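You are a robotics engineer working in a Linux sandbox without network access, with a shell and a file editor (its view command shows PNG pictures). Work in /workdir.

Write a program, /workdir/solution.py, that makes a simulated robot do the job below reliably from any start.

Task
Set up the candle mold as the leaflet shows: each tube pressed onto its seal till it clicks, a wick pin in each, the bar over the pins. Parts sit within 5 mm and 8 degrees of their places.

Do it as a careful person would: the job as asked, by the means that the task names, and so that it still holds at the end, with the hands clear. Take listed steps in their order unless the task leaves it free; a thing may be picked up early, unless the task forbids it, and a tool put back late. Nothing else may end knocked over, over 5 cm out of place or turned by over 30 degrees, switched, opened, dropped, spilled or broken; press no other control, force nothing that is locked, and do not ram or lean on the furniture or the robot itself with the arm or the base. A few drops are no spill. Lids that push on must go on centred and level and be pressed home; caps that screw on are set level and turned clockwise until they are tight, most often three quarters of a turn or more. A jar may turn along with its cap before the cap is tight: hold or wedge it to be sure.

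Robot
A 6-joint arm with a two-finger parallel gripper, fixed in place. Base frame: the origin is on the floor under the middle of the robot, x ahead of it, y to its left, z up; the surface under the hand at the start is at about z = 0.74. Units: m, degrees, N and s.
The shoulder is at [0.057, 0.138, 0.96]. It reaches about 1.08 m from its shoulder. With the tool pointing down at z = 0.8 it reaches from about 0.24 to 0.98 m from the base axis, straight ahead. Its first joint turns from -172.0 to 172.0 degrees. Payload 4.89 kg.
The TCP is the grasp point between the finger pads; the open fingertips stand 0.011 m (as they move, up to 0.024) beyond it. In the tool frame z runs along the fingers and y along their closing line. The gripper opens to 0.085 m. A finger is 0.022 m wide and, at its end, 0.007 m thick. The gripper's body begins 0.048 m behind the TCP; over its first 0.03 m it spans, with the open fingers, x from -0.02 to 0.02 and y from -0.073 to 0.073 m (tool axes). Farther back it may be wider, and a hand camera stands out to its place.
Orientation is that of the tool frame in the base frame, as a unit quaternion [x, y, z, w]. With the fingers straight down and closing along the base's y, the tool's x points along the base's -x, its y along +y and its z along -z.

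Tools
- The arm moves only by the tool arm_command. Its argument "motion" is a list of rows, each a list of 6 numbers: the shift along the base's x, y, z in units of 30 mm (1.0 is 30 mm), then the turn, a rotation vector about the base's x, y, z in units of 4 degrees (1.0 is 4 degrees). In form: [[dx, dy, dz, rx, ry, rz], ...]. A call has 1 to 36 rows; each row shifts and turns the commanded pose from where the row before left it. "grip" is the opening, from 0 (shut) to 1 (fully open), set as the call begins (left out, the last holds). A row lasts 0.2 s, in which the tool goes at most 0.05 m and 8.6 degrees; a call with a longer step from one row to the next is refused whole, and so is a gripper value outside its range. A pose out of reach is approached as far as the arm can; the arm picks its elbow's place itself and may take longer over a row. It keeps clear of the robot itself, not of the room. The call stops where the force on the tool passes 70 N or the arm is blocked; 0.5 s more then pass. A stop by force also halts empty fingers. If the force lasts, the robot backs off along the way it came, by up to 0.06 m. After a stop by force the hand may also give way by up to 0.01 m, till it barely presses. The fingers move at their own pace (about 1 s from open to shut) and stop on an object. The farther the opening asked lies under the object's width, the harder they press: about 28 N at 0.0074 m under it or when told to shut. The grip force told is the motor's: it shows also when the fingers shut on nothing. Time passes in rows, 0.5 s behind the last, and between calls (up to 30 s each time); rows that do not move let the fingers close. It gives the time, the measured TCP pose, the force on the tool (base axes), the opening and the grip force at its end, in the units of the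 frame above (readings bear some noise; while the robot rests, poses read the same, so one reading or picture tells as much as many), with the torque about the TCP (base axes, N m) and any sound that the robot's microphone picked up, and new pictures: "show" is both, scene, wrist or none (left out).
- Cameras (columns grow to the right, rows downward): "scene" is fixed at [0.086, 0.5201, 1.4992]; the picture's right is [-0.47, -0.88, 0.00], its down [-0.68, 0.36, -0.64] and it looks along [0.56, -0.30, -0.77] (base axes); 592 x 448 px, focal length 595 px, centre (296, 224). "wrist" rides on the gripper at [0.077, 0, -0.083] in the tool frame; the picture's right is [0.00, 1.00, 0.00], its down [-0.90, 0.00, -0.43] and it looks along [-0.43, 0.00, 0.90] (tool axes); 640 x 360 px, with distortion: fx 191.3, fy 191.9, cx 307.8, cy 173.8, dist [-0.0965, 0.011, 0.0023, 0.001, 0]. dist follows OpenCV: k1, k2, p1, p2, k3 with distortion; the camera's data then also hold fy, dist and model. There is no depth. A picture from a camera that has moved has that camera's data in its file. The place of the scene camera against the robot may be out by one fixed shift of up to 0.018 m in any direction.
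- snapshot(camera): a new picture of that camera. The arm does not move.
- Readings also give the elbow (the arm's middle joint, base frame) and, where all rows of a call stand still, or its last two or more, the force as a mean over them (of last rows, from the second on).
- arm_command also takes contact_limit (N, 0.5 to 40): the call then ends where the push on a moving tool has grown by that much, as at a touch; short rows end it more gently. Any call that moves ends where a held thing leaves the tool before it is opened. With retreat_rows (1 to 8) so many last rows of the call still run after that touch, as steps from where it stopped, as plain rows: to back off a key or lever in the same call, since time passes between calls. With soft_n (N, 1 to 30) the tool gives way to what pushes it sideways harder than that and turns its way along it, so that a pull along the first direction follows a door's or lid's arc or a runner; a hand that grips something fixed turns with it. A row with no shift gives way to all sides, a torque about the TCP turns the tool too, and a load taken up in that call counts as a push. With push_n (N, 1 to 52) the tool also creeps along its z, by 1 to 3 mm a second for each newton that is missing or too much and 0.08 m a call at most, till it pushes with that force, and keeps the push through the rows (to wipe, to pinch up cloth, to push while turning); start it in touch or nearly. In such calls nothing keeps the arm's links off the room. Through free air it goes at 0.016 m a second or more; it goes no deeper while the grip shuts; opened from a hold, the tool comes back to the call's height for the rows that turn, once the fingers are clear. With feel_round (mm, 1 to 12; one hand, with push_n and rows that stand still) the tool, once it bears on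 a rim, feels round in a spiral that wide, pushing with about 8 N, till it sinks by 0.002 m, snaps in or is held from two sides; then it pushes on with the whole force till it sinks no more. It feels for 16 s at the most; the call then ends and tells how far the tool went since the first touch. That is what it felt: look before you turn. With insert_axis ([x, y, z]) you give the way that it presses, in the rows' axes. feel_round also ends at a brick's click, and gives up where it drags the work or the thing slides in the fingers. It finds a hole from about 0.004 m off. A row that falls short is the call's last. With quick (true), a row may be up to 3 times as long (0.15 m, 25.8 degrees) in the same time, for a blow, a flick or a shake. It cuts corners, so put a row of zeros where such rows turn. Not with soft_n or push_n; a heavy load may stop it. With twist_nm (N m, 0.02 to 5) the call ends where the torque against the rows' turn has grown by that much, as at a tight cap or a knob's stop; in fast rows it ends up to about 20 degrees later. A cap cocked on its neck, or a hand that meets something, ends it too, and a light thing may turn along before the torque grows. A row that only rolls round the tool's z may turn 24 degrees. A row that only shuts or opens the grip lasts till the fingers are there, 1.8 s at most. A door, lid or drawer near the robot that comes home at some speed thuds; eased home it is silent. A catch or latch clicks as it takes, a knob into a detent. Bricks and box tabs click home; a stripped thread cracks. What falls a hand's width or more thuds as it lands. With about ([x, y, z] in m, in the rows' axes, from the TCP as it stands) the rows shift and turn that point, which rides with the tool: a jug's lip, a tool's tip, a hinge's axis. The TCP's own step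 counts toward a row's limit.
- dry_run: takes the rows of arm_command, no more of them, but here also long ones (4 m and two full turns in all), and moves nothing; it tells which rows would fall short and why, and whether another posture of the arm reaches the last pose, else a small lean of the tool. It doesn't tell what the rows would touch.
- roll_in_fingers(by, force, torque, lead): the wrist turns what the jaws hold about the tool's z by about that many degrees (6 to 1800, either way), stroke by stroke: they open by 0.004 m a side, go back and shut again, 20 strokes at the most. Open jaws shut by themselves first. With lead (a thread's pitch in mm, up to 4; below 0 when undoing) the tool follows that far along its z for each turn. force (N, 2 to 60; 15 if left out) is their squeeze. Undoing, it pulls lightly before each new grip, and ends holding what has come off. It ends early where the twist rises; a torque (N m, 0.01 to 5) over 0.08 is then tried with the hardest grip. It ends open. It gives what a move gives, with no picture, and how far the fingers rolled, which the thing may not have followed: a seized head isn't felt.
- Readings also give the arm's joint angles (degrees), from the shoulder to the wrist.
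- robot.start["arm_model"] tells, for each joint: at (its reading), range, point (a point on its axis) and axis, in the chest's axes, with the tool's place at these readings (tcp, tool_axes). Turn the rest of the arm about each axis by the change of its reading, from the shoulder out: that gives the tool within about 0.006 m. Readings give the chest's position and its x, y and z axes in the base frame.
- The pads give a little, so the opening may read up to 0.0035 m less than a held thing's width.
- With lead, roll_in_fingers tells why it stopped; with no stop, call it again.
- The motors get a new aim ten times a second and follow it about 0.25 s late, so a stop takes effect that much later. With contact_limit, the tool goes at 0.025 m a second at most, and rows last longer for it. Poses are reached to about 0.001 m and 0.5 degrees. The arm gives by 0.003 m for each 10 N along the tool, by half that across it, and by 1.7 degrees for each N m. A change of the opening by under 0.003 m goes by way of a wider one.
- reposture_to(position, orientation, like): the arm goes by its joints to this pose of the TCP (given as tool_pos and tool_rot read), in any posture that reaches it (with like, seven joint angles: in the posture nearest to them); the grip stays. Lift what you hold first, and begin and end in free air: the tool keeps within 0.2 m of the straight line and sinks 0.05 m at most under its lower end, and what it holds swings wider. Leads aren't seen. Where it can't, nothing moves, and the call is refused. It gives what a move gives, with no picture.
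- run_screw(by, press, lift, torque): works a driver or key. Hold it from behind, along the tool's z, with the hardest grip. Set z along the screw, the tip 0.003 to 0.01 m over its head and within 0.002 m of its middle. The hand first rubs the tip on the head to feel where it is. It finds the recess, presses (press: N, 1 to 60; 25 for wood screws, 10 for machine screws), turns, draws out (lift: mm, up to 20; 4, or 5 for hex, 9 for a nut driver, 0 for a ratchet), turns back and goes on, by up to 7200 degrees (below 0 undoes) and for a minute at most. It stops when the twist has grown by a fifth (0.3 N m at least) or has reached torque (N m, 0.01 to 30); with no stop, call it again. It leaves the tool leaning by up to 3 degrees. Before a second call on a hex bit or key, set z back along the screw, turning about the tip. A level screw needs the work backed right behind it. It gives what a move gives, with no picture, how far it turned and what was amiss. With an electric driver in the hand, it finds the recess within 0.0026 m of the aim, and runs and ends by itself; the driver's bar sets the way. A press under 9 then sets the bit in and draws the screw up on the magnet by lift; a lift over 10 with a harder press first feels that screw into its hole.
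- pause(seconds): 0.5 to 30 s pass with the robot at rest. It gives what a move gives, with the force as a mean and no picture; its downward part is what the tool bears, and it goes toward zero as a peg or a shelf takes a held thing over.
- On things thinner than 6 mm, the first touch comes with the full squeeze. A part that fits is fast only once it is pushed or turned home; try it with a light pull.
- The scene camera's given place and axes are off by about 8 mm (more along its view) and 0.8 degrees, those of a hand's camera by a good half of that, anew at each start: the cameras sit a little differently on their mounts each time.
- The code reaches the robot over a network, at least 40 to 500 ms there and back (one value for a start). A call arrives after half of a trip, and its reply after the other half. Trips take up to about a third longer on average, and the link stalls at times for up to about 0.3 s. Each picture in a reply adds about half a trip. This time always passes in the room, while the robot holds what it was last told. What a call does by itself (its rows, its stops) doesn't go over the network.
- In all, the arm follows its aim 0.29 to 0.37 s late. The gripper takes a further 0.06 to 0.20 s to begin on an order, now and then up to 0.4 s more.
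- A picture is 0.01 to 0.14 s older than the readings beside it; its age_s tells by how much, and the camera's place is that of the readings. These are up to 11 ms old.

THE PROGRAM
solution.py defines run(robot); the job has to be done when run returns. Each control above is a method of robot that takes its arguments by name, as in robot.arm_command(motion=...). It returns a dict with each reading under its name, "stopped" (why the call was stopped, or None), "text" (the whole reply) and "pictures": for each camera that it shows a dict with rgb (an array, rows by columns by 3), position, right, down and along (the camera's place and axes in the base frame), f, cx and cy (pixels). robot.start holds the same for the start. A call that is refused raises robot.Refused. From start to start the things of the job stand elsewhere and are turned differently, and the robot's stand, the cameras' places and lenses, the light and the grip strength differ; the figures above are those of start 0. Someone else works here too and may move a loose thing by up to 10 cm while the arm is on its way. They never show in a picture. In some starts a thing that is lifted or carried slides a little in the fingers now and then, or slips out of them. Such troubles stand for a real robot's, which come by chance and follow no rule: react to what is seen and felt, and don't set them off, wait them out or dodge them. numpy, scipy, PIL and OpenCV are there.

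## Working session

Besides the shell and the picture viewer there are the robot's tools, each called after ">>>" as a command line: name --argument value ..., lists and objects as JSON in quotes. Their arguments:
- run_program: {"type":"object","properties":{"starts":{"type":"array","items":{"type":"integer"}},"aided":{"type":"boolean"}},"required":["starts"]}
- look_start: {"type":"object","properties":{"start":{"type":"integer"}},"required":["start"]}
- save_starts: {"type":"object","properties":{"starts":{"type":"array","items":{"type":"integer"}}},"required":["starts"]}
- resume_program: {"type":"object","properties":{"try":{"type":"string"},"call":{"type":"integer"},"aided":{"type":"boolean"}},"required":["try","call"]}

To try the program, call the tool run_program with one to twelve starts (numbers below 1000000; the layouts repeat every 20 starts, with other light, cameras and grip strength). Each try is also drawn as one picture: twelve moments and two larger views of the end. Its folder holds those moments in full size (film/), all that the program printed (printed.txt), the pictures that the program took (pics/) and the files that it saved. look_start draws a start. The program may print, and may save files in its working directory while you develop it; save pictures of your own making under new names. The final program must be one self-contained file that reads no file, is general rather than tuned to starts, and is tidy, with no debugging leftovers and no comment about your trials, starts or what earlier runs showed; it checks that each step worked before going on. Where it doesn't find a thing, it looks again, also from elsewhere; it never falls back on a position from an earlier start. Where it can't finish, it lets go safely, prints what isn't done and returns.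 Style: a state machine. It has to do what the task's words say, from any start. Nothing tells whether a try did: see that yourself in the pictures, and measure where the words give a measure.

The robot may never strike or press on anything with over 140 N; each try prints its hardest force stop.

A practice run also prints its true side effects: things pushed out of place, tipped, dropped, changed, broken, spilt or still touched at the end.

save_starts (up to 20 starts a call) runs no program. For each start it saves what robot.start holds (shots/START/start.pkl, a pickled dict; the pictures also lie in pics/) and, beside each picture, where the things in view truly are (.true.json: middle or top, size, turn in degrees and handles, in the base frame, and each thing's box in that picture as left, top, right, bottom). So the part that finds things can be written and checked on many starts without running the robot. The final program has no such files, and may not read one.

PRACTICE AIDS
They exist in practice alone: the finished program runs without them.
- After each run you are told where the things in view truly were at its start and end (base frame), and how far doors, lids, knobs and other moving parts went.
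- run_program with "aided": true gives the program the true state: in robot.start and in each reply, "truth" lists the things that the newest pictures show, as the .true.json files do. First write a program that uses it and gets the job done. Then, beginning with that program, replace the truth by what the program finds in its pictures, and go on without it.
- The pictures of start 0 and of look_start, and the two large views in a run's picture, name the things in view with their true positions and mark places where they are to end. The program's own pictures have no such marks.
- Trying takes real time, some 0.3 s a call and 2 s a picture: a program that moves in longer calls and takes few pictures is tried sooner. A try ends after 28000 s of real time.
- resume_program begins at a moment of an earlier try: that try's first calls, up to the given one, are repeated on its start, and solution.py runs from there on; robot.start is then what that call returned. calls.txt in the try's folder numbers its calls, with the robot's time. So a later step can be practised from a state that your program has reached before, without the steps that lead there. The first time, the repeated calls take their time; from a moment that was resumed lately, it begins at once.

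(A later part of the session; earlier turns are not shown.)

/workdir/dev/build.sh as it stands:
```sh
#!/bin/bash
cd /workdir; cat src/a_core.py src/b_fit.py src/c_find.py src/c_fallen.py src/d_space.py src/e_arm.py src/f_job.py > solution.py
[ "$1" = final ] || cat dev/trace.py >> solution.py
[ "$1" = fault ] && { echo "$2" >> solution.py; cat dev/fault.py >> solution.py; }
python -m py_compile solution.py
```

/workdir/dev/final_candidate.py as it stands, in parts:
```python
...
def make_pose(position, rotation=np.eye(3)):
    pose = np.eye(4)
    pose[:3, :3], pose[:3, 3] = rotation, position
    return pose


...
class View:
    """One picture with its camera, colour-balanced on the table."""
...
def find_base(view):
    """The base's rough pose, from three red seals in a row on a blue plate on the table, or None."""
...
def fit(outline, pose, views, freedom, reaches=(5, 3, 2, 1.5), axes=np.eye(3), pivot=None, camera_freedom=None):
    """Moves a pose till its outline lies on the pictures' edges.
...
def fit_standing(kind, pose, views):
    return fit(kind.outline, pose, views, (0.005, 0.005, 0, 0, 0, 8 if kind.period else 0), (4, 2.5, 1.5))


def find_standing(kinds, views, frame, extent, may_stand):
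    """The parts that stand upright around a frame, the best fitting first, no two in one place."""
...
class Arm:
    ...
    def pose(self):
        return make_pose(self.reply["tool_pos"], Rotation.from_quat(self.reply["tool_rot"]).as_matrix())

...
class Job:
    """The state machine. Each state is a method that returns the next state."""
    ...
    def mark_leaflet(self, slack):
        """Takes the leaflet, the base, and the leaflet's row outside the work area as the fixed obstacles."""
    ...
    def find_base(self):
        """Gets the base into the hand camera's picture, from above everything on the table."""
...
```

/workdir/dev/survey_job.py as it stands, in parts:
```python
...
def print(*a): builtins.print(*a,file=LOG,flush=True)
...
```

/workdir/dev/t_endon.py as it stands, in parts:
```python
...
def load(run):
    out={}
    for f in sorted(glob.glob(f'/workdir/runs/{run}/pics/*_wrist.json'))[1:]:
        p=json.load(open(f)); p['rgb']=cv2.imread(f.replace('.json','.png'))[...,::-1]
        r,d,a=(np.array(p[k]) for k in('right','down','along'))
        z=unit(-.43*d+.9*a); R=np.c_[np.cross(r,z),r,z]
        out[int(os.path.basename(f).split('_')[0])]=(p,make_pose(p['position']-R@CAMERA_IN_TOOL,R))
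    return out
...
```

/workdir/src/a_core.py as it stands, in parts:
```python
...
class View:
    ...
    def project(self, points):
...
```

View /workdir/v/m039.png

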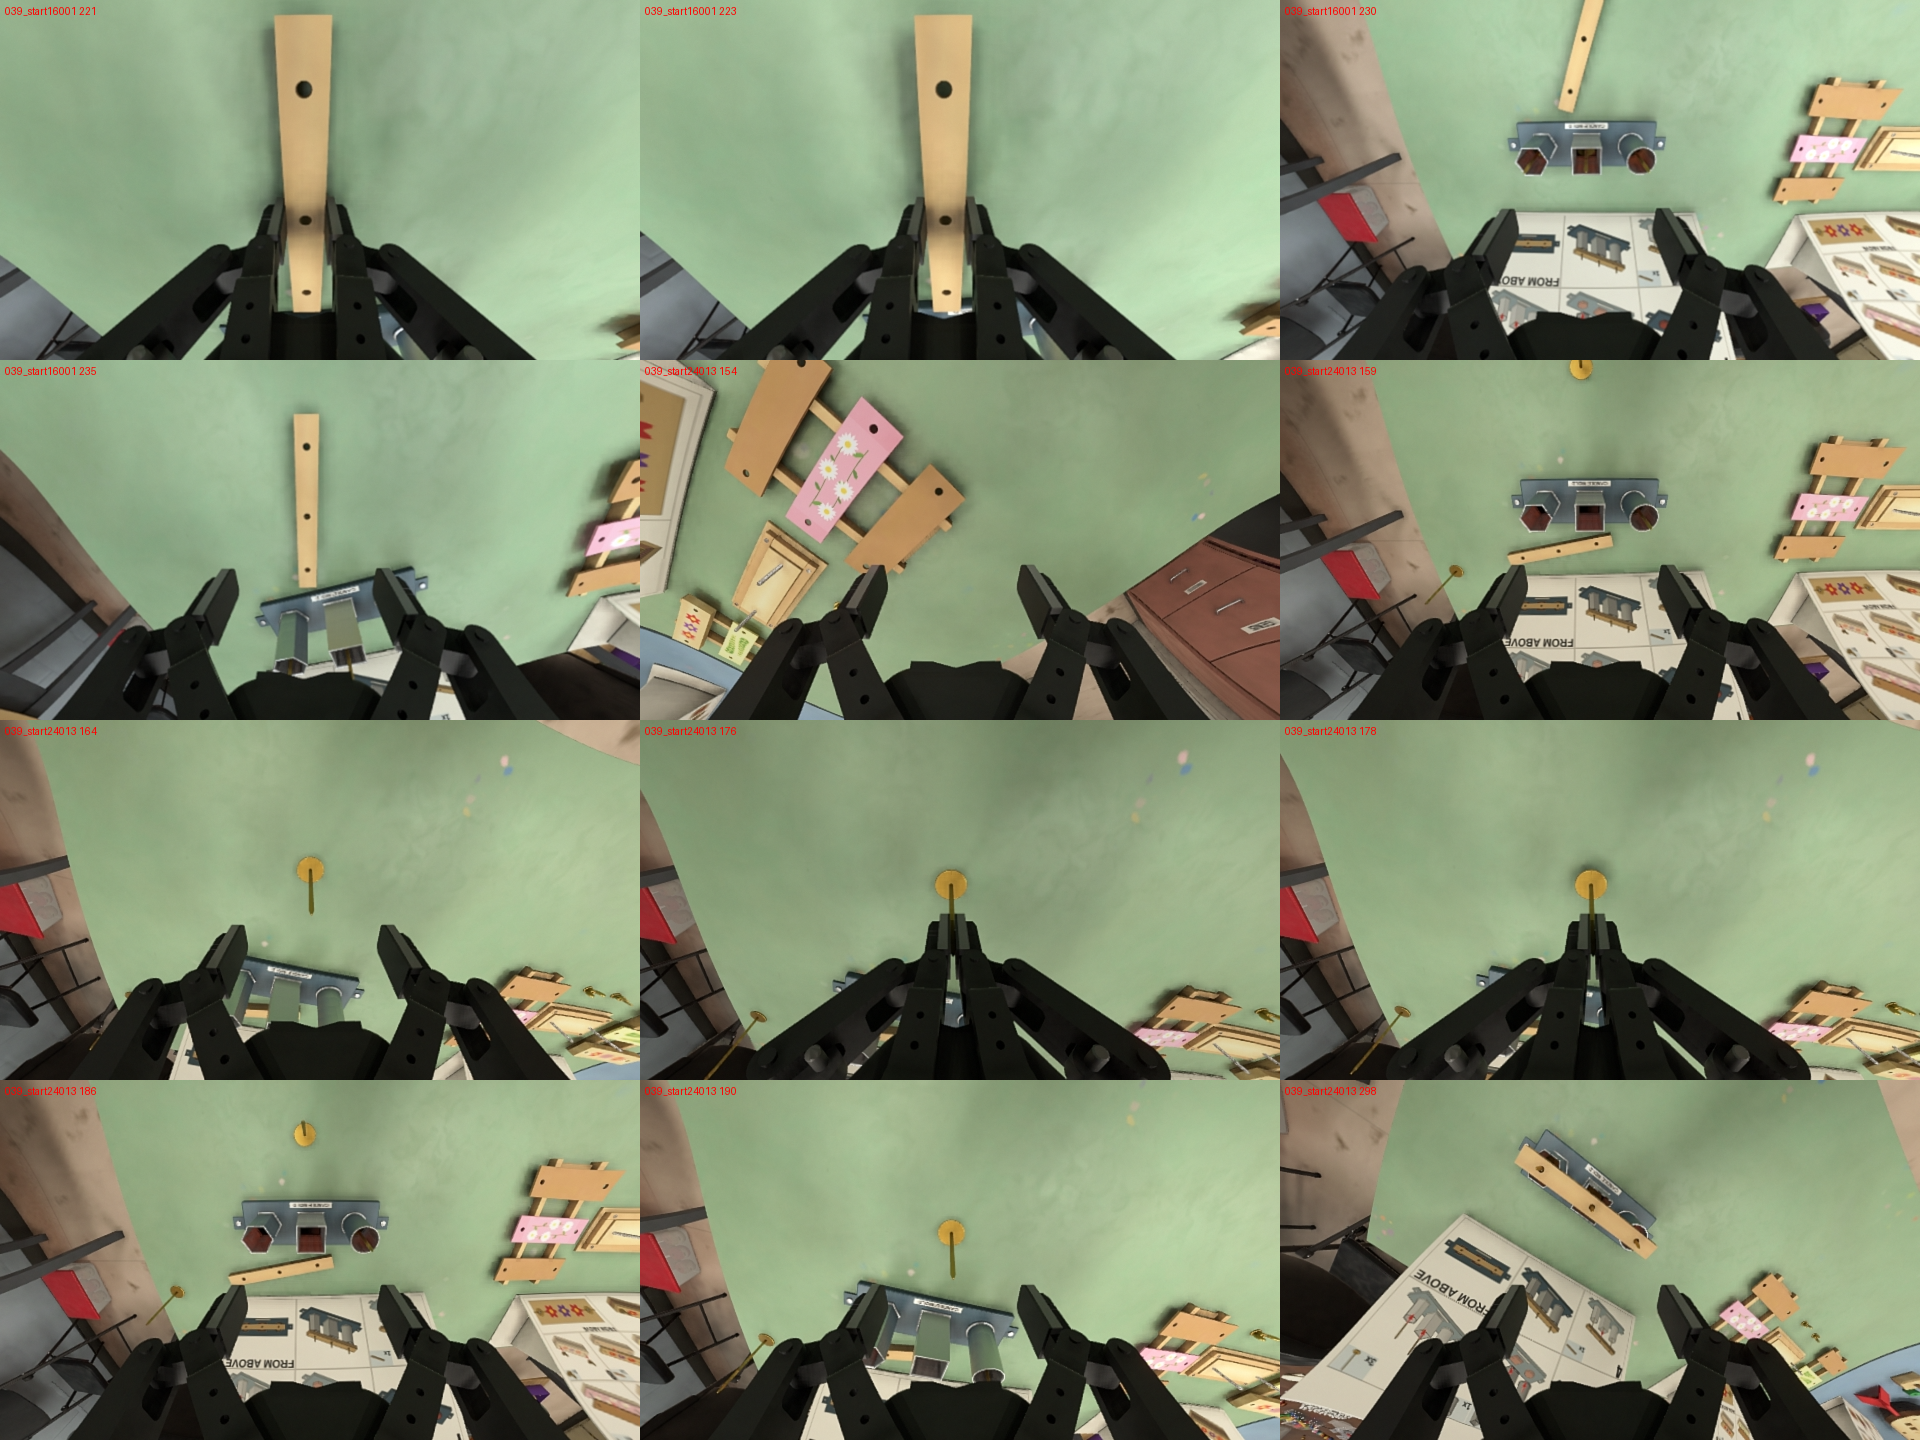

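View /workdir/v/e039.png

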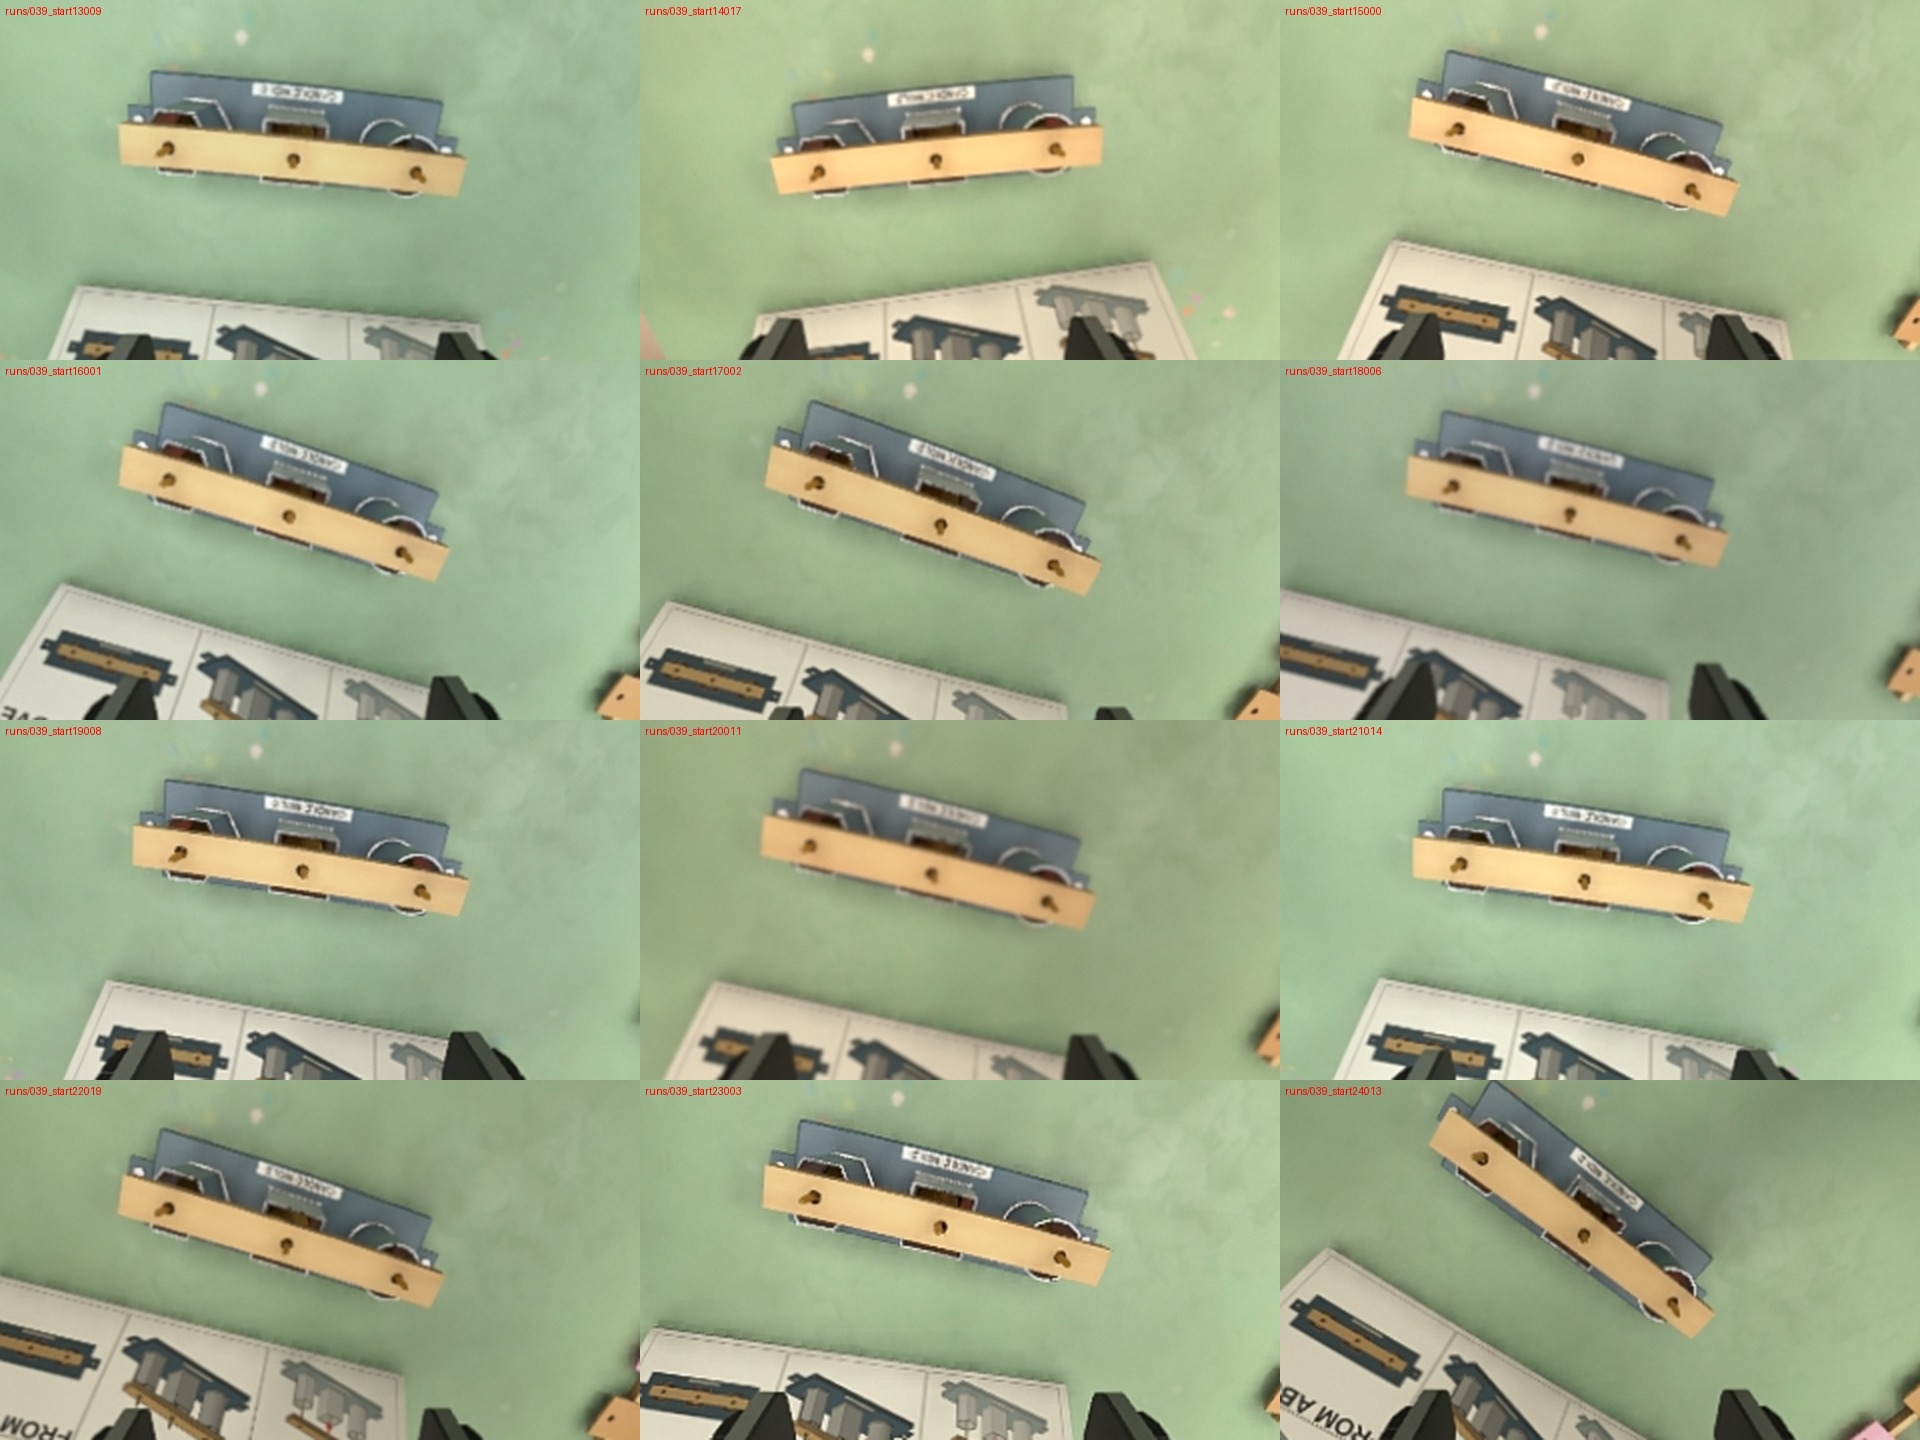

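```bash
cd /workdir && python - <<'E'
import json,glob,numpy as np
for f in sorted(glob.glob('runs/039_start24013/pics/*_wrist.json')):
    j=json.load(open(f)); n=f[-14:-11]
    if int(n)>120 or int(n)<32:
        p=np.array(j['position']); a=np.array(j['along']); print(n, p.round(3), (p+a*(0.74-p[2])/a[2]).round(3))
E
sed -n 511,645p solution.py
```

```text
000 [ 0.309 -0.421  1.068] [ 0.464 -0.42   0.74 ]
004 [ 0.61  -0.361  1.139] [ 0.742 -0.494  0.74 ]
006 [ 0.717 -0.225  1.14 ] [ 0.85  -0.358  0.74 ]
009 [ 0.436 -0.509  1.14 ] [ 0.569 -0.642  0.74 ]
013 [ 0.705 -0.438  0.99 ] [ 0.587 -0.454  0.74 ]
016 [ 0.636 -0.478  0.99 ] [ 0.622 -0.498  0.74 ]
019 [ 0.61  -0.301  0.99 ] [ 0.685 -0.541  0.74 ]
022 [ 0.65  -0.459  0.989] [ 0.672 -0.468  0.74 ]
025 [ 0.522 -0.516  0.989] [ 0.745 -0.398  0.74 ]
028 [ 0.645 -0.494  0.99 ] [ 0.67  -0.377  0.74 ]
031 [ 0.843 -0.33   0.962] [ 0.79  -0.238  0.74 ]
123 [ 0.6   -0.502  0.987] [ 0.682 -0.42   0.74 ]
126 [ 0.431 -0.648  0.959] [ 0.521 -0.595  0.74 ]
129 [ 0.431 -0.648  0.959] [ 0.521 -0.595  0.74 ]
132 [ 0.432 -0.648  0.919] [ 0.505 -0.605  0.74 ]
134 [ 0.432 -0.648  0.919] [ 0.505 -0.605  0.74 ]
136 [ 0.431 -0.648  0.932] [ 0.51  -0.601  0.74 ]
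139 [ 0.667 -0.463  1.036] [ 0.737 -0.34   0.74 ]
141 [ 0.667 -0.463  1.024] [ 0.734 -0.345  0.74 ]
152 [ 0.668 -0.462  0.988] [ 0.726 -0.362  0.74 ]
154 [ 0.87  -0.142  0.959] [ 0.869 -0.037  0.74 ]
157 [ 0.728 -0.24   1.068] [ 0.839 -0.351  0.74 ]
159 [ 0.587 -0.382  1.068] [ 0.698 -0.492  0.74 ]
161 [ 0.445 -0.524  1.068] [ 0.556 -0.634  0.74 ]
164 [ 0.438 -0.278  0.961] [ 0.529 -0.33   0.74 ]
169 [ 0.436 -0.278  0.96 ] [ 0.528 -0.331  0.74 ]
171 [ 0.436 -0.279  0.92 ] [ 0.511 -0.321  0.74 ]
176 [ 0.436 -0.278  0.921] [ 0.51 -0.32  0.74]
178 [ 0.436 -0.278  0.932] [ 0.514 -0.323  0.74 ]
183 [ 0.727 -0.24   1.068] [ 0.837 -0.349  0.74 ]
186 [ 0.584 -0.382  1.068] [ 0.695 -0.491  0.74 ]
188 [ 0.443 -0.523  1.069] [ 0.553 -0.633  0.74 ]
190 [ 0.48  -0.319  0.961] [ 0.57  -0.371  0.74 ]
195 [ 0.481 -0.32   0.961] [ 0.571 -0.372  0.74 ]
197 [ 0.481 -0.32   0.921] [ 0.555 -0.362  0.74 ]
203 [ 0.481 -0.319  0.92 ] [ 0.556 -0.362  0.74 ]
205 [ 0.481 -0.319  0.932] [ 0.561 -0.365  0.74 ]
208 [ 0.586 -0.41   1.047] [ 0.716 -0.485  0.74 ]
210 [ 0.586 -0.41   1.033] [ 0.71  -0.481  0.74 ]
229 [ 0.586 -0.41   0.989] [ 0.692 -0.471  0.74 ]
231 [ 0.487 -0.706  0.947] [ 0.597 -0.816  0.74 ]
235 [ 0.488 -0.706  0.947] [ 0.598 -0.817  0.74 ]
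237 [ 0.488 -0.706  0.903] [ 0.574 -0.793  0.74 ]
240 [ 0.488 -0.706  0.903] [ 0.574 -0.793  0.74 ]
242 [ 0.488 -0.706  0.914] [ 0.581 -0.799  0.74 ]
244 [ 0.521 -0.456  1.022] [ 0.701 -0.561  0.74 ]
248 [ 0.521 -0.456  1.007] [ 0.694 -0.557  0.74 ]
258 [ 0.521 -0.456  0.975] [ 0.674 -0.545  0.74 ]
261 [ 0.699 -0.528  0.959] [ 0.642 -0.616  0.74 ]
264 [ 0.7   -0.529  0.868] [ 0.666 -0.58   0.74 ]
266 [ 0.7   -0.528  0.847] [ 0.672 -0.571  0.74 ]
271 [ 0.699 -0.529  0.848] [ 0.671 -0.572  0.74 ]
273 [ 0.699 -0.529  0.86 ] [ 0.668 -0.577  0.74 ]
276 [ 0.679 -0.424  1.002] [ 0.592 -0.511  0.74 ]
278 [ 0.679 -0.425  0.988] [ 0.597 -0.506  0.74 ]
293 [ 0.679 -0.424  0.987] [ 0.596 -0.506  0.74 ]
296 [ 0.652 -0.4    1.075] [ 0.657 -0.561  0.74 ]
298 [ 0.603 -0.443  1.075] [ 0.761 -0.465  0.74 ]
# ---------------------------------------------------------------- the parts

@dataclass(eq=False)
class Kind:
    """A kind of part. period: the turn after which it looks the same, 0 for any turn.

    loops: its convex pieces as (corners, height). sure: the shares of its first two edges that must show.
    """
    name: str
    outline: object
    loops: list
    period: float
    width: float
    height: float
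    sure: tuple


TUBES = [Kind(f"{shape} tube", tube_outline(shape), [(polygon(min(SIDES[shape], 12), FLANGE_WIDTH, 0), TUBE_HEIGHT)],
              period, TUBE_WIDTH, TUBE_HEIGHT, (0.55, 0.55)) for shape, period in zip(SHAPES, (0, 90, 60))]
PIN = Kind("wick pin", pin_outline, [(polygon(8, FOOT_WIDTH, 0), FOOT_HEIGHT), (polygon(6, ROD_WIDTH, 0), PIN_HEIGHT)],
           0, ROD_WIDTH, PIN_HEIGHT, (0.45, 0.45))
WICK_BAR = Kind("wick bar", bar_outline, [(rectangle(*BAR[:2], 0), BAR[2])], 180, BAR[1], BAR[2], (0.6, 0.4))


@dataclass(eq=False)
class Part:
    kind: Kind
    pose: np.ndarray
    quality: float = 1.0
    fallen: bool = False

    @property
    def middle(self):
        return apply(self.pose, UP * self.kind.height / 2)


def is_sure(kind, match):
    return match.seen[0] > 0.25 and (match.found[:2] > kind.sure).all()


def is_as_expected(match):
    """A milder test, for a close picture of a part whose place is known."""
    return match.seen[0] > 0.25 and match.found[:2].min() > 0.35 and np.sort(match.found)[-2:].mean() > 0.6


def likely_places(kind, views, frame, extent, count):
    """Upright poses around a frame where the kind's first edge lies on steps of colour in the pictures."""
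    cell = 0.002
    edge = kind.outline(UP)[0]
    xs, ys = (np.arange(-half, half, cell) for half in extent)
    points = apply(frame, np.stack(np.broadcast_arrays(xs, ys[:, None], edge.points[0, 2]), -1))
    slopes, weights = np.zeros((2, len(ys), len(xs)), np.float32), np.zeros((len(ys), len(xs)), np.float32)
    for view in views:
        pixels = view.project(points).astype(np.float32)
        level = cv2.remap(view.rgb @ np.float32(edge.mixes[0]), pixels, None, cv2.INTER_LINEAR)
        slope = np.array(np.gradient(cv2.GaussianBlur(level, (0, 0), 0.7)))[::-1]
        weight = view.shows(pixels) * np.clip(view.scale(points) / 250 - 0.7, 0, 1)
        slopes += weight * slope / (np.hypot(*slope) + 0.5 * edge.contrast)
        weights += weight
    slopes /= np.maximum(weights, 0.5)
    size = int(np.linalg.norm(edge.points[:, :2], axis=1).max() / cell) + 3
    yaws = np.arange(0, kind.period or 1, 150 / size)
    scores = np.zeros((len(yaws), len(ys), len(xs)), np.float32)
    for score, yaw in zip(scores, yaws):
        spots = np.round(edge.points @ turn(UP * yaw).T / cell).astype(int) + size
        inward = np.cross(UP, edge.tangents) @ turn(UP * yaw).T
        for slope, component in zip(slopes, inward.T):
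            kernel = np.zeros((2 * size + 1, 2 * size + 1), np.float32)
            np.add.at(kernel, (spots[:, 1], spots[:, 0]), component / len(spots))
            score += cv2.filter2D(slope, -1, kernel, borderType=cv2.BORDER_CONSTANT)
    best, best_yaw = scores.max(0), yaws[scores.argmax(0)]
    peaks = np.argwhere((best == maximum_filter(best, 15)) & (best > 0.3))
    peaks = sorted(peaks, key=lambda peak: -best[tuple(peak)])[:count]
    return [frame @ upright([xs[j], ys[i], 0], best_yaw[i, j]) for i, j in peaks]


def fit_standing(kind, pose, views):
    return fit(kind.outline, pose, views, (0.005, 0.005, 0, 0, 0, 8 if kind.period else 0), (4, 2.5, 1.5))


def find_standing(kinds, views, frame, extent, may_stand):
    """The parts that stand upright around a frame, the best fitting first, no two in one place."""
    def sure_parts(guesses):
        matches = [(kind, fit_standing(kind, pose, views)) for kind, pose in guesses if may_stand(pose)]
        return [Part(kind, match.pose, match.closeness[:2].mean()) for kind, match in matches if is_sure(kind, match)]

    offers = sure_parts((kind, pose) for kind in kinds
                        for pose in likely_places(kind, views, frame, extent, 9 if kind is PIN else 4))
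    offers += sure_parts([(kind, tube.pose @ upright(np.zeros(3), yaw))
                          for tube in offers if tube.kind in TUBES for kind in TUBES if kind in kinds
                          and not any(other.kind is kind and apart(other.pose, tube.pose) < 0.01 for other in offers)
                          for yaw in np.arange(0, kind.period or 1, 20)])
    parts = []
    for offer in sorted(offers, key=lambda offer: -offer.quality):
        alike = sum(part.kind is offer.kind for part in parts)
        if alike < (3 if offer.kind is PIN else 1) and all(apart(part.pose, offer.pose) > 0.02 for part in parts):
            parts.append(offer)
    return parts


def between_pads(kind, hold):
    """A part's pose in the tool frame, moved onto the plane midway between the pads."""
    return shifted(hold, apply(hold, UP * kind.height / 2) * [0, -1, 0])


def fit_held(kind, hold, view):
    """Where a part sits in the fingers now, given where it sat before, or None. Both are poses in the tool frame.

    Between flat pads it can only slide along them, mostly downward, and swing about their closing line.
    """
    closing, tcp = view.tool[:3, 1], view.tool[:3, 3]
    axes = np.c_[np.cross(closing, way_out(view.tool)), closing, way_out(view.tool)]

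    def attempt(shift, sink, swing, freedom, reaches):
        guess = make_pose(tcp + axes @ [shift, 0, -sink], turn(closing * swing)) @ shifted(view.tool @ hold, -tcp)
        return fit(kind.outline, guess, [view], freedom, reaches, axes, tcp)

    def quality(match):
        return (match.closeness * match.seen).mean()

    kept = attempt(0, 0, 0, (0.0003, 0.0005, 0.003, 0.3, 0.3 if kind is PIN else 1.0, 0.5), (4, 2.5, 1.5, 1.5))
    if not (is_as_expected(kept) and kept.found.mean() > 0.75):
        sinks = [attempt(0, sink, 0, (0.0005, 0.0005, 0.004, 0.3, 0.5, 0.5), (6, 4, 2.5, 1.5))
                 for sink in np.arange(-0.012, 0.037, 0.004)]
        swings = [attempt(*guess, (0.003, 0.0005, 0.004, 0.3, 5, 0.5), (8, 5, 3, 1.5))
                  for guess in itertools.product((-0.004, 0.004), (0, 0.008, 0.016), range(-21, 22, 7))]
        for other in (max(sinks, key=quality), max(swings, key=quality)):
            kept = other if quality(other) > quality(kept) + 0.08 else kept
    return between_pads(kind, inverse(view.tool) @ kept.pose) if is_as_expected(kept) else None


# ---------------------------------------------------------------- parts that have fallen

def likeness(kind, rgb):
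    """How much each pixel has the colour of bare metal, brass or wood, from 0 to 1."""
```

```bash
cd /workdir && cat dev/trace.py; cat dev/flow.py; ls dev/*.py | xargs ls -t | head -5; sed -n 1305,1418p solution.py
```

```text
import pickle as _pickle, time as _time, traceback as _tb
np.set_printoptions(suppress=True, linewidth=200, precision=1)
_LOG = open('log.txt', 'w'); _PICS = []; _J = []
def log(*a): print(*a, file=_LOG, flush=True)
def _ps(p): return '%s y%.1f t%.1f' % (p[:3, 3] * 1000, yaw_of(p), tilt_of(p))
def _fmt(x):
    if isinstance(x, np.ndarray) and x.shape == (4, 4): return _ps(x)
    if isinstance(x, np.ndarray) and x.shape == (3,): return str(x * 1000)
    if isinstance(x, Match): return '%s seen %s found %s' % (_ps(x.pose), (x.seen * 100).round(), (x.found * 100).round())
    if isinstance(x, Kind): return x.name
    if isinstance(x, Part): return x.kind.name + ' ' + _ps(x.pose)
    if isinstance(x, (list, tuple)): return '[' + ', '.join(map(_fmt, x)) + ']'
    if isinstance(x, View): return 'V'
    if isinstance(x, float): return '%.4f' % x
    return str(x)
def _wrap(cls, name, before=False):
    f = getattr(cls, name)
    def g(self, *a, **k):
        if before:
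            j = self; log('== %s t=%s cpu=%.0f' % (name, j.arm.reply['clock'], _time.process_time()), j.step.words if j.step else '', '' if name not in ('inspect', 'press', 'give_up') else 'CLICKS %d' % j.arm.clicks)
        r = f(self, *a, **k)
        if not before: log('   %s -> %s' % (name, _fmt(r)))
        return r
    setattr(cls, name, g)
for _s in State:
    if _s is not State.END: _wrap(Job, _s.name.lower(), True)
for _n in ('notice', 'plan', 'is_in_place', 'rests_for', 'bring_over', 'notice_fallen', 'notice_perched', 'plan_drag', 'plan_press', 'measure_all_round'): _wrap(Job, _n)
_follow = Arm.follow; _N = [0]
def follow(self, poses, **o):
    r = _follow(self, poses, **o); l = self.reply; _N[0] += (len(poses) + 35) // 36
    if len(poses) > 2 or not r or set(o) - {'show'} or l.get('heard'):
        log('     #%d' % _N[0], len(poses), o, (self.pose[:3, 3] * 1000), 'err', (self.pose - poses[-1])[:3, 3] * 1000, 'F', l['ft_force'], 'g', l['grip_width'], l.get('heard') or '', l['stopped'] or '')
    if l.get('pictures'):
        j = _J[0]
        _PICS.append(dict(reply={a: b for a, b in l.items() if a not in ('scene', 'wrist')}, call=_N[0], correction=self.correction, hold=j.hold, base=j.base, part=j.part and (j.part.kind.name, j.part.pose), where=[f.name for f in _tb.extract_stack()[-7:-2] if f.name not in 'g run']))
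        log('     pic %d #%d' % (len(_PICS) - 1, _N[0]))
        if 'truth' in l and j.part and j.hold is not None:
            T = [t for t in l['truth'] if t['name'].replace(' mold', '') == j.part.kind.name]
            t = min(T, key=lambda t: np.linalg.norm(t['centre'] - self.pose[:3, 3]), default=None)
            if t: log('       true', t['centre'], t['yaw'], t['tilt'], 'in tool', apply(inverse(self.pose), t['centre']) * 1000)
    return r
Arm.follow = follow
_fh = fit_held
def fit_held(kind, hold, view):
    r = _fh(kind, hold, view); c = UP * kind.height / 2
    log('   held', apply(hold, c) * 1000, '->', None if r is None else (apply(r, c) * 1000, turn_between(hold, r)), _fmt(_last[0]).split('seen')[1]); return r
_sure = is_as_expected; _last = [None]
def is_as_expected(match):
    _last[0] = match
    if _tb.extract_stack()[-2].name in ('still_there',): log('   fit', _fmt(match))
    return _sure(match)
_fit = fit
def fit(*a, **k):
    m = _fit(*a, **k)
    if _tb.extract_stack()[-2].name == 'is_in_place': log('   in place', _fmt(m), (m.pose - a[1])[:2, 3] * 1000)
    return m
_sf = is_sure_fallen
def is_sure_fallen(k, m):
    if m.closeness[0] > .3: log('   fallen', _fmt(m), (m.closeness * 100).round())
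    return _sf(k, m)
def run(robot):
    j = Job(robot); _J.append(j)
    try: j.run()
    finally: _pickle.dump(_PICS, open('pics.pkl', 'wb'))
import re,glob,sys
# one line of states per try
for pat in sys.argv[1:]:
  for f in sorted(glob.glob(f'/workdir/runs/{pat}*/log.txt')):
    out=[]; tries=0
    for l in open(f):
        m=re.match(r'== (\w+) t=([\d.]+) cpu=\d+ (.*)',l)
        if m:
            s,t,w=m.groups()
            if s=='grip': out.append(' | %d %s'%(float(t),('pin>' if 'pin in' in w else '')+(w.split()[-2] if 'pin in' in w else w.split()[1] if 'table' not in w else 'REST '+w.split()[1])[:9])); tries=0
            elif s in('recover','give_up','drag','press'): out.append(' '+s.upper()[:3])
            elif s=='inspect': out.append(' END'+w[-1])
            elif s=='search': out.append(' s')
            elif s=='put_down' and 'table' not in w: out.append(' PUT')
        elif ' pop' in l: out.append(' pop')
        elif 'DROP' in l: out.append(' DROP')
        elif 'left the tool' in l: out.append(' SLIP')
        elif 'blocked' in l: out.append(' BLOCKED')
        elif 'notice_fallen -> True' in l: out.append(' F')
        elif 'notice_perched -> True' in l: out.append(' P')
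        elif 'is_in_place -> False' in l and s in('release','inspect'): out.append(' notin')
        elif l.startswith('   held') and s=='seat':
            tries+=1
            if tries%2 and tries>1: out.append(' again')
            if '-> None' in l: out.append(' nohold')
        elif 'stopped in row' in l and s in('grip','approach','carry','search','calibrate','release'): out.append(' touch:'+s)
        if l.startswith('   held') and '-> (' in l:
            a=re.findall(r'-?\d+\.\d*',l); d=float(a[5])-float(a[2])
            if abs(d)>3: out.append(' slid%.0f'%d)
    print(f.split('/')[3].replace('start',''),''.join(out))
dev/m039.py
dev/heights.py
dev/t_endon2.py
dev/t_endon.py
dev/events.py
            return apart(pose, part.pose) + 8 * max(0.1 - gap, 0) + 2 * (1 - bare)
        places = itertools.product(np.arange(-0.24, 0.25, 0.04), np.arange(-0.3, -0.09, 0.04))
        standing = min((self.base @ upright([x, y, 0]) for x, y in places), key=cost)
        underside = np.r_[part.middle[:2], min(prism.corners[:, 2].min() for prism in prisms_of(part))]
        about = heading(-standing[:3, 3]) - heading(part.pose[:3, 2])
        lying = [upright(standing[:3, 3], angle) @ shifted(part.pose, -underside) for angle in (about, 0)]
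        return [Step(part.kind, pose, words=f"the {part.kind.name} on the table") for pose in (standing, *lying)]

    # ------------------------------------------------------------ planning

    def best_turn(self, pose, period, grip, space, rise):
        """Of the tool poses that grip a part at this pose alike, the cost and pose of the roomiest to come down to."""
        tools = np.array([pose @ upright(np.zeros(3), angle) @ grip for angle in np.arange(0, 360, period or 15)])
        tools = tools[(space.lowest(tools) > self.base[2, 3] + 0.0028) & (tools[:, 2, 2] < -0.25)]
        if not len(tools):
            return np.inf, pose @ grip
        room = np.min([space.room([shifted(tool, way_out(tool) * length) for tool in tools])
                       for length in np.arange(0, rise + 0.02, 0.02)], 0)
        roll, roll_now = self.kinematics.solve(tools)[2], self.kinematics.solve(self.arm.aim)[2]
        costs = crowding(room) + np.abs(roll - roll_now) / 400
        return costs.min(), tools[costs.argmin()]

    def pick_turn(self, part, grip):
        space = Space(self.kinematics, self.obstacles([part]), part.kind.width + FINGER_PLAY)
        rise = self.base[2, 3] + PIN_HEIGHT + 0.035 - (part.pose @ grip)[2, 3]
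        return self.best_turn(part.pose, part.kind.period, grip, space, max(rise, 0.02))

    def place_turn(self, part, step, grip):
        tubes = [other for other in self.steps if other.stage == 0 and step.stage in (1, 2)]
        space = Space(self.kinematics, self.obstacles([part, *tubes]), part.kind.width + FINGER_PLAY)
        any_turn = step.stage is None and part.kind is not WICK_BAR
        return self.best_turn(step.pose, 0 if any_turn else part.kind.period, grip, space, step.lead_in + 0.02)

    def plan(self, part, step):
        """The cost and the tool pose of the best grip for taking a part to a step's place."""
        best = np.inf, None
        for cost, grip in sorted(grips_for(part), key=lambda offer: offer[0]):
            if cost < best[0]:
                at_part, tool = self.pick_turn(part, grip)
                if cost + at_part < best[0]:
                    best = min(best, (cost + at_part + self.place_turn(part, step, grip)[0], tool), key=lambda b: b[0])
        return best

    def uses(self, parts):
        """Pairs of one of these parts and a due step that it can serve. The pins go in one after the other."""
        due = self.due()
        return [(part, step) for step in (due[:1] if due[0].kind is PIN else due) for part in parts
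                if part.kind is step.kind and step.tries < TRIES]

    def take_up(self, offers):
        """Of pairs of a part and a step, takes up the easiest, and tells whether any can be done."""
        costs = [(self.plan(part, step)[0] + step.tries, part, step) for part, step in offers]
        cost, part, step = min(costs, key=lambda offer: offer[0], default=(np.inf, None, None))
        if cost < np.inf:
            self.part, self.step = part, step
            step.tries += 1
        return cost < np.inf

    def clear_away(self, parts):
        """Takes up the first of these parts that can be moved to a rest, and tells whether there is one."""
        moving = any(self.take_up([(part, rest)]) for part in parts for rest in self.rests_for(part))
        self.setbacks += moving
        return moving

    def plan_drag(self, part):
        """The tool pose with the shut fingertips on a lying part, or None, and the shift that frees the part best."""
        obstacles, body = self.obstacles([part]), spheres_of(part.kind, part.pose)[:, :3]
        lengthwise = part.pose[:3, 0 if part.kind is WICK_BAR else 2]

        def worth(shift):
            gaps = [min(prism.distance(body + share * shift).min() for prism in obstacles) for share in (0.2, 0.5, 1)]
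            return np.minimum(gaps, 0.04).sum() + 0.2 * np.linalg.norm(np.cross(shift, lengthwise))
        shift = max(np.vstack([polygon(24, 2 * length, 0) for length in DRAG_LENGTHS]), key=worth)
        space, way = Space(self.kinematics, obstacles, 0), (shift, *np.outer(np.arange(0, 0.13, 0.02), UP))
        offers = [(cost + crowding(space.room([shifted(tool, step) for step in way]).min()) / 4, tool)
                  for cost, tool in touches_for(part, unit(shift))]
        cost, tool = min(offers, key=lambda offer: offer[0])
        return tool if cost < np.inf else None, shift

    def plan_press(self, step):
        """The tool pose with both fingertips on the rim of a tube in its place, or None."""
        space = Space(self.kinematics, self.obstacles([step]), RIM_OPENING)
        for pitch in (0, 15, -15, 30, -30):
            tips = tips_on(UP * TUBE_HEIGHT, RIM_OPENING, 0, pitch)
            cost, tool = self.best_turn(step.pose, step.kind.period, tips, space, 0.06)
            if cost < np.inf:
                return tool
        return None

    # ------------------------------------------------------------ the part in the hand

    def still_there(self):
        """Measures a standing part anew, and tells whether it is where it was. One picture won't do for a lying one."""
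        if self.part.fallen:
            return True
        match = fit_standing(self.part.kind, self.part.pose, [self.arm.look()])
        sure = is_as_expected(match) and apart(match.pose, self.part.pose) < 0.005
        self.part.pose = match.pose if sure else self.part.pose
        return sure

    def holding(self):
        width, opening = self.part.kind.width, self.arm.opening
        return self.carrying and 0.5 * width < opening < 1.2 * width + 0.001

    def measure_hold(self):
        """Looks where the part sits in the fingers, and tells whether that could be seen."""
        hold = fit_held(self.part.kind, self.hold, self.arm.look()) if self.holding() else None
        self.hold = self.hold if hold is None else hold
        return hold is not None and self.holding()

    def bring_over(self, step):
        """Takes the part to a little above a step's place, by a way that has room for it even if it slides."""
        cost, tool = self.place_turn(self.part, step, inverse(self.hold))
        self.goal = tool @ self.hold
```

```bash
cd /workdir && cat > dev/t_false.py <<'E'
import sys, glob, json, importlib.util, numpy as np
from PIL import Image
def load(path, name):
    s=importlib.util.spec_from_file_location(name,path); m=importlib.util.module_from_spec(s); sys.modules[name]=m; s.loader.exec_module(m); return m
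NEW=load('/workdir/solution.py','new'); OLD=load('/workdir/dev/final_candidate.py','old')
def pic(f):
    j=json.load(open(f)); j['rgb']=np.array(Image.open(f[:-4]+'png').convert('RGB')); return j
C=np.array([[0,1,0],[-0.905,0,-0.426],[-0.426,0,0.905]]).T
def tool(j):
    R=np.array([j['right'],j['down'],j['along']]).T@C.T
    return NEW.make_pose(np.array(j['position'])-R@NEW.CAMERA_IN_TOOL,R)
def setup(S,d):
    fs=sorted(glob.glob(d+'/pics/*_wrist.json'))[1:]
    P=[pic(f) for f in fs]
    V=[S.View(p,np.zeros(6),tool(p)) for p in P[:9]]
    base=S.find_base(V[0])
    m=S.fit(S.base_outline,base,V,(0.02,0.02,0.01,0,0,5),(14,10,6,4,2,1.5,1.5),camera_freedom=(0.006,0.006,0.006,0.5,0.5,0.5))
    J=S.Job.__new__(S.Job); J.base=m.pose; J.views=V; J.mark_leaflet(0.004)
    return J,fs,P,m
if __name__=='__main__':
    d='/workdir/runs/'+sys.argv[1]
    for S in (OLD,NEW):
        J,fs,P,m=setup(S,d)
        print(S.__name__,'calib',[(p.pose[:2,3].round(3),round(p.quality,2)) for p in S.find_standing([S.PIN],J.views,J.base,S.WORK_AREA,J.may_stand)])
        for f,p in zip(fs[9:],P[9:]):
            t=tool(p)
            if not 0.94<p['position'][2]<1.0: continue
            v=S.View(p,m.correction,t)
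            fr=S.make_pose([*t[:2,3],J.base[2,3]],J.base[:3,:3])
            r=S.find_standing([S.PIN],[v],fr,(0.2,0.2),J.may_stand)
            if r: print('  ',f[-14:-11],[(q.pose[:2,3].round(3),round(q.quality,2)) for q in r])
E
python dev/t_false.py 039_start24013
```

```text
old calib [(array([ 0.503, -0.316]), np.float64(0.93)), (array([ 0.498, -0.609]), np.float64(0.88)), (array([ 0.553, -0.771]), np.float64(0.86))]
   092 [(array([ 0.498, -0.609]), np.float64(0.93))]
   123 [(array([ 0.503, -0.315]), np.float64(0.94))]
   126 [(array([ 0.498, -0.609]), np.float64(0.96)), (array([ 0.553, -0.771]), np.float64(0.88))]
   129 [(array([ 0.498, -0.609]), np.float64(0.97)), (array([ 0.553, -0.771]), np.float64(0.87))]
   152 [(array([ 0.503, -0.315]), np.float64(0.95))]
   164 [(array([ 0.504, -0.316]), np.float64(0.91))]
   169 [(array([ 0.504, -0.316]), np.float64(0.94))]
   190 [(array([ 0.548, -0.357]), np.float64(0.93))]
   195 [(array([ 0.548, -0.358]), np.float64(0.91))]
   231 [(array([ 0.553, -0.771]), np.float64(0.93))]
   235 [(array([ 0.553, -0.771]), np.float64(0.92))]
new calib [(array([ 0.503, -0.316]), np.float64(0.93)), (array([ 0.498, -0.609]), np.float64(0.88)), (array([ 0.553, -0.771]), np.float64(0.86))]
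   092 [(array([ 0.498, -0.609]), np.float64(0.93))]
   123 [(array([ 0.503, -0.315]), np.float64(0.94))]
   126 [(array([ 0.498, -0.609]), np.float64(0.96)), (array([ 0.553, -0.771]), np.float64(0.88))]
   129 [(array([ 0.498, -0.609]), np.float64(0.97)), (array([ 0.553, -0.771]), np.float64(0.87))]
   152 [(array([ 0.503, -0.315]), np.float64(0.95))]
   164 [(array([ 0.504, -0.316]), np.float64(0.91))]
   169 [(array([ 0.504, -0.316]), np.float64(0.94))]
   190 [(array([ 0.548, -0.357]), np.float64(0.93))]
   195 [(array([ 0.548, -0.358]), np.float64(0.91))]
   231 [(array([ 0.553, -0.771]), np.float64(0.93))]
   235 [(array([ 0.553, -0.771]), np.float64(0.92))]
```

```bash
cd /workdir && cat > dev/t_false2.py <<'E'
import sys; sys.path.insert(0,'dev')
from t_false import *
d='/workdir/runs/039_start24013'
for S in (OLD,NEW):
    J,fs,P,m=setup(S,d)
    for f,p in zip(fs[9:],P[9:]):
        if f[-14:-11] not in ('031','065','095','126'): continue
        t=tool(p); v=S.View(p,m.correction,t)
        for c in [(0.803,-0.261),(0.888,-0.276),(0.737,-0.216),(0.8035,-0.2605),(0.8885,-0.2755),(0.7375,-0.2155),(0.8025,-0.2615),(0.8875,-0.2765),(0.7365,-0.2165)]:
            if np.hypot(*(t[:2,3]-c))>0.03: continue
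            fr=S.make_pose([*c,J.base[2,3]],J.base[:3,:3])
            r=S.find_standing([S.PIN],[v],fr,(0.2,0.2),J.may_stand)
            print(S.__name__,f[-14:-11],c,[(q.pose[:2,3].round(3),round(q.quality,2), v.project(q.pose[:3,3]).round(), S.fit_standing(S.PIN,q.pose,[v]).seen.round(2), S.fit_standing(S.PIN,q.pose,[v]).found.round(2)) for q in r])
E
python dev/t_false2.py
```

```text
old 031 (0.803, -0.261) []
old 031 (0.8035, -0.2605) []
old 031 (0.8025, -0.2615) []
old 065 (0.737, -0.216) []
old 065 (0.7375, -0.2155) []
old 065 (0.7365, -0.2165) []
old 095 (0.888, -0.276) []
old 095 (0.8885, -0.2755) []
old 095 (0.8875, -0.2765) []
new 031 (0.803, -0.261) []
new 031 (0.8035, -0.2605) []
new 031 (0.8025, -0.2615) []
new 065 (0.737, -0.216) []
new 065 (0.7375, -0.2155) []
new 065 (0.7365, -0.2165) []
new 095 (0.888, -0.276) []
new 095 (0.8885, -0.2755) []
new 095 (0.8875, -0.2765) []
```

```bash
cd /workdir && cp solution.py dev/final_039.py && dev/build.sh && echo ok
```

```text
ok
```

>>> run_program --starts '[24013]'

```text
start 24013: the program ran to its end; ended at 600 s after 258 calls; force stops 0; side effects: none; picture: runs/040_start24013/film.png
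truly, at the start (base frame, m): wick pin middle [0.504, -0.316, 0.792], turned 162.0 degrees; wick pin middle [0.553, -0.771, 0.792], turned -126.0 degrees; wick pin middle [0.499, -0.609, 0.792], turned 25.0 degrees; wick bar middle [0.68, -0.559, 0.747], turned -123.0 degrees; round mold tube middle [0.803, -0.261, 0.777], turned -123.0 degrees; square mold tube middle [0.888, -0.276, 0.777], turned -51.0 degrees; six-sided mold tube middle [0.737, -0.216, 0.777], turned 10.0 degrees
truly, at the end (base frame, m): wick pin middle [0.707, -0.395, 0.812], turned 173.0 degrees; wick pin middle [0.6, -0.502, 0.812], turned -108.0 degrees; wick pin middle [0.653, -0.449, 0.812], turned 34.0 degrees; wick bar middle [0.655, -0.449, 0.834], turned -135.0 degrees; round mold tube middle [0.707, -0.396, 0.79], turned -143.0 degrees; square mold tube middle [0.654, -0.449, 0.79], turned -135.0 degrees; six-sided mold tube middle [0.601, -0.502, 0.79], turned -16.0 degrees; candle mold leaflet middle [0.863, -0.6, 0.873], turned -133.0 degrees
```

```bash
cd /workdir && python dev/flow.py 040; grep -n "notice\b\|== approach\|== search\|== choose" runs/040_start24013/log.txt | cut -c1-330 | head -60
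```

```text
040_24013  | 73 round | 123 six-sided SLIP REC s | 184 square slid4 | 243 six-sided | 294 pin>round | 357 pin>square SLIP REC s | 407 pin>square | 472 pin>six-sided | 532 bar END3
22:   notice -> [wick bar [ 678.9 -559.1  739. ] y-122.7 t0.0, wick pin [ 503.3 -315.8  739. ] y-135.0 t0.0, wick pin [ 498.2 -608.9  739. ] y-135.0 t0.0, wick pin [ 552.7 -770.6  739. ] y-135.0 t0.0, round tube [ 803.6 -261.4  739. ] y-135.0 t0.0, square tube [ 888.6 -275.8  739. ] y-140.5 t0.0, six-sided tube [ 737.1 -215.   7
23:== choose t=57.3 cpu=13  
27:== approach t=57.3 cpu=13 the round tube on its seal 
31:   notice -> [round tube [ 802.6 -261.   739. ] y-135.0 t0.0, square tube [ 888.5 -275.9  739. ] y-50.6 t0.0, six-sided tube [ 736.8 -214.9  739. ] y-110.4 t0.0]
65:== choose t=118.6 cpu=16 the round tube on its seal 
68:== approach t=118.6 cpu=17 the six-sided tube on its seal 
72:   notice -> [six-sided tube [ 736.9 -215.4  739. ] y-109.9 t0.0]
95:== choose t=153.8 cpu=19 the six-sided tube on its seal 
96:== search t=153.8 cpu=19 the six-sided tube on its seal 
103:   notice -> [wick bar [ 678.8 -559.2  739. ] y-122.7 t0.0, wick pin [ 503.4 -316.   739. ] y-135.0 t0.0, wick pin [ 498.3 -609.2  739. ] y-135.0 t0.0, square tube [ 888.6 -276.2  739. ] y-140.5 t0.0, wick pin [ 552.6 -770.9  739. ] y-135.0 t0.0, six-sided tube [ 736.6 -215.4  739. ] y-108.6 t0.0]
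104:== choose t=172.2 cpu=25 the six-sided tube on its seal 
107:== approach t=172.2 cpu=25 the square tube on its seal 
111:   notice -> [square tube [ 888.3 -276.4  739. ] y-50.6 t0.0]
145:== choose t=238.3 cpu=28 the square tube on its seal 
147:== approach t=238.3 cpu=28 the six-sided tube on its seal 
151:   notice -> [six-sided tube [ 736.1 -215.7  739. ] y-109.4 t0.0]
184:== choose t=289.6 cpu=30 the six-sided tube on its seal 
188:== approach t=289.6 cpu=30 a wick pin in the round tube 
192:   notice -> [wick pin [ 503.4 -315.6  739. ] y-135.0 t0.0]
229:== choose t=351.7 cpu=33 a wick pin in the round tube 
232:== approach t=351.7 cpu=33 a wick pin in the square tube 
236:   notice -> [wick bar [ 678.6 -559.3  739. ] y-122.6 t0.0, wick pin [ 497.9 -609.1  739. ] y-135.0 t0.0, wick pin [ 552.6 -770.9  739. ] y-135.0 t0.0]
256:== choose t=383.3 cpu=35 a wick pin in the square tube 
257:== search t=383.3 cpu=35 a wick pin in the square tube 
264:   notice -> [wick bar [ 678.8 -559.1  739. ] y-122.7 t0.0, wick pin [ 498.4 -609.3  739. ] y-135.0 t0.0, wick pin [ 552.6 -771.   739. ] y-135.0 t0.0]
265:== choose t=399.4 cpu=39 a wick pin in the square tube 
268:== approach t=399.4 cpu=39 a wick pin in the square tube 
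272:   notice -> [wick bar [ 678.8 -559.4  739. ] y-122.8 t0.0, wick pin [ 498.4 -609.3  739. ] y-135.0 t0.0, wick pin [ 552.7 -771.3  739. ] y-135.0 t0.0]
310:== choose t=466.3 cpu=42 a wick pin in the square tube 
312:== approach t=466.3 cpu=42 a wick pin in the six-sided tube 
316:   notice -> [wick pin [ 552.9 -771.4  739. ] y-135.0 t0.0]
352:== choose t=525.0 cpu=44 a wick pin in the six-sided tube 
354:== approach t=525.0 cpu=45 the bar over the pins 
358:   notice -> [wick bar [ 679.3 -559.3  739. ] y-122.7 t0.0]
394:== choose t=585.4 cpu=50 the bar over the pins 
```

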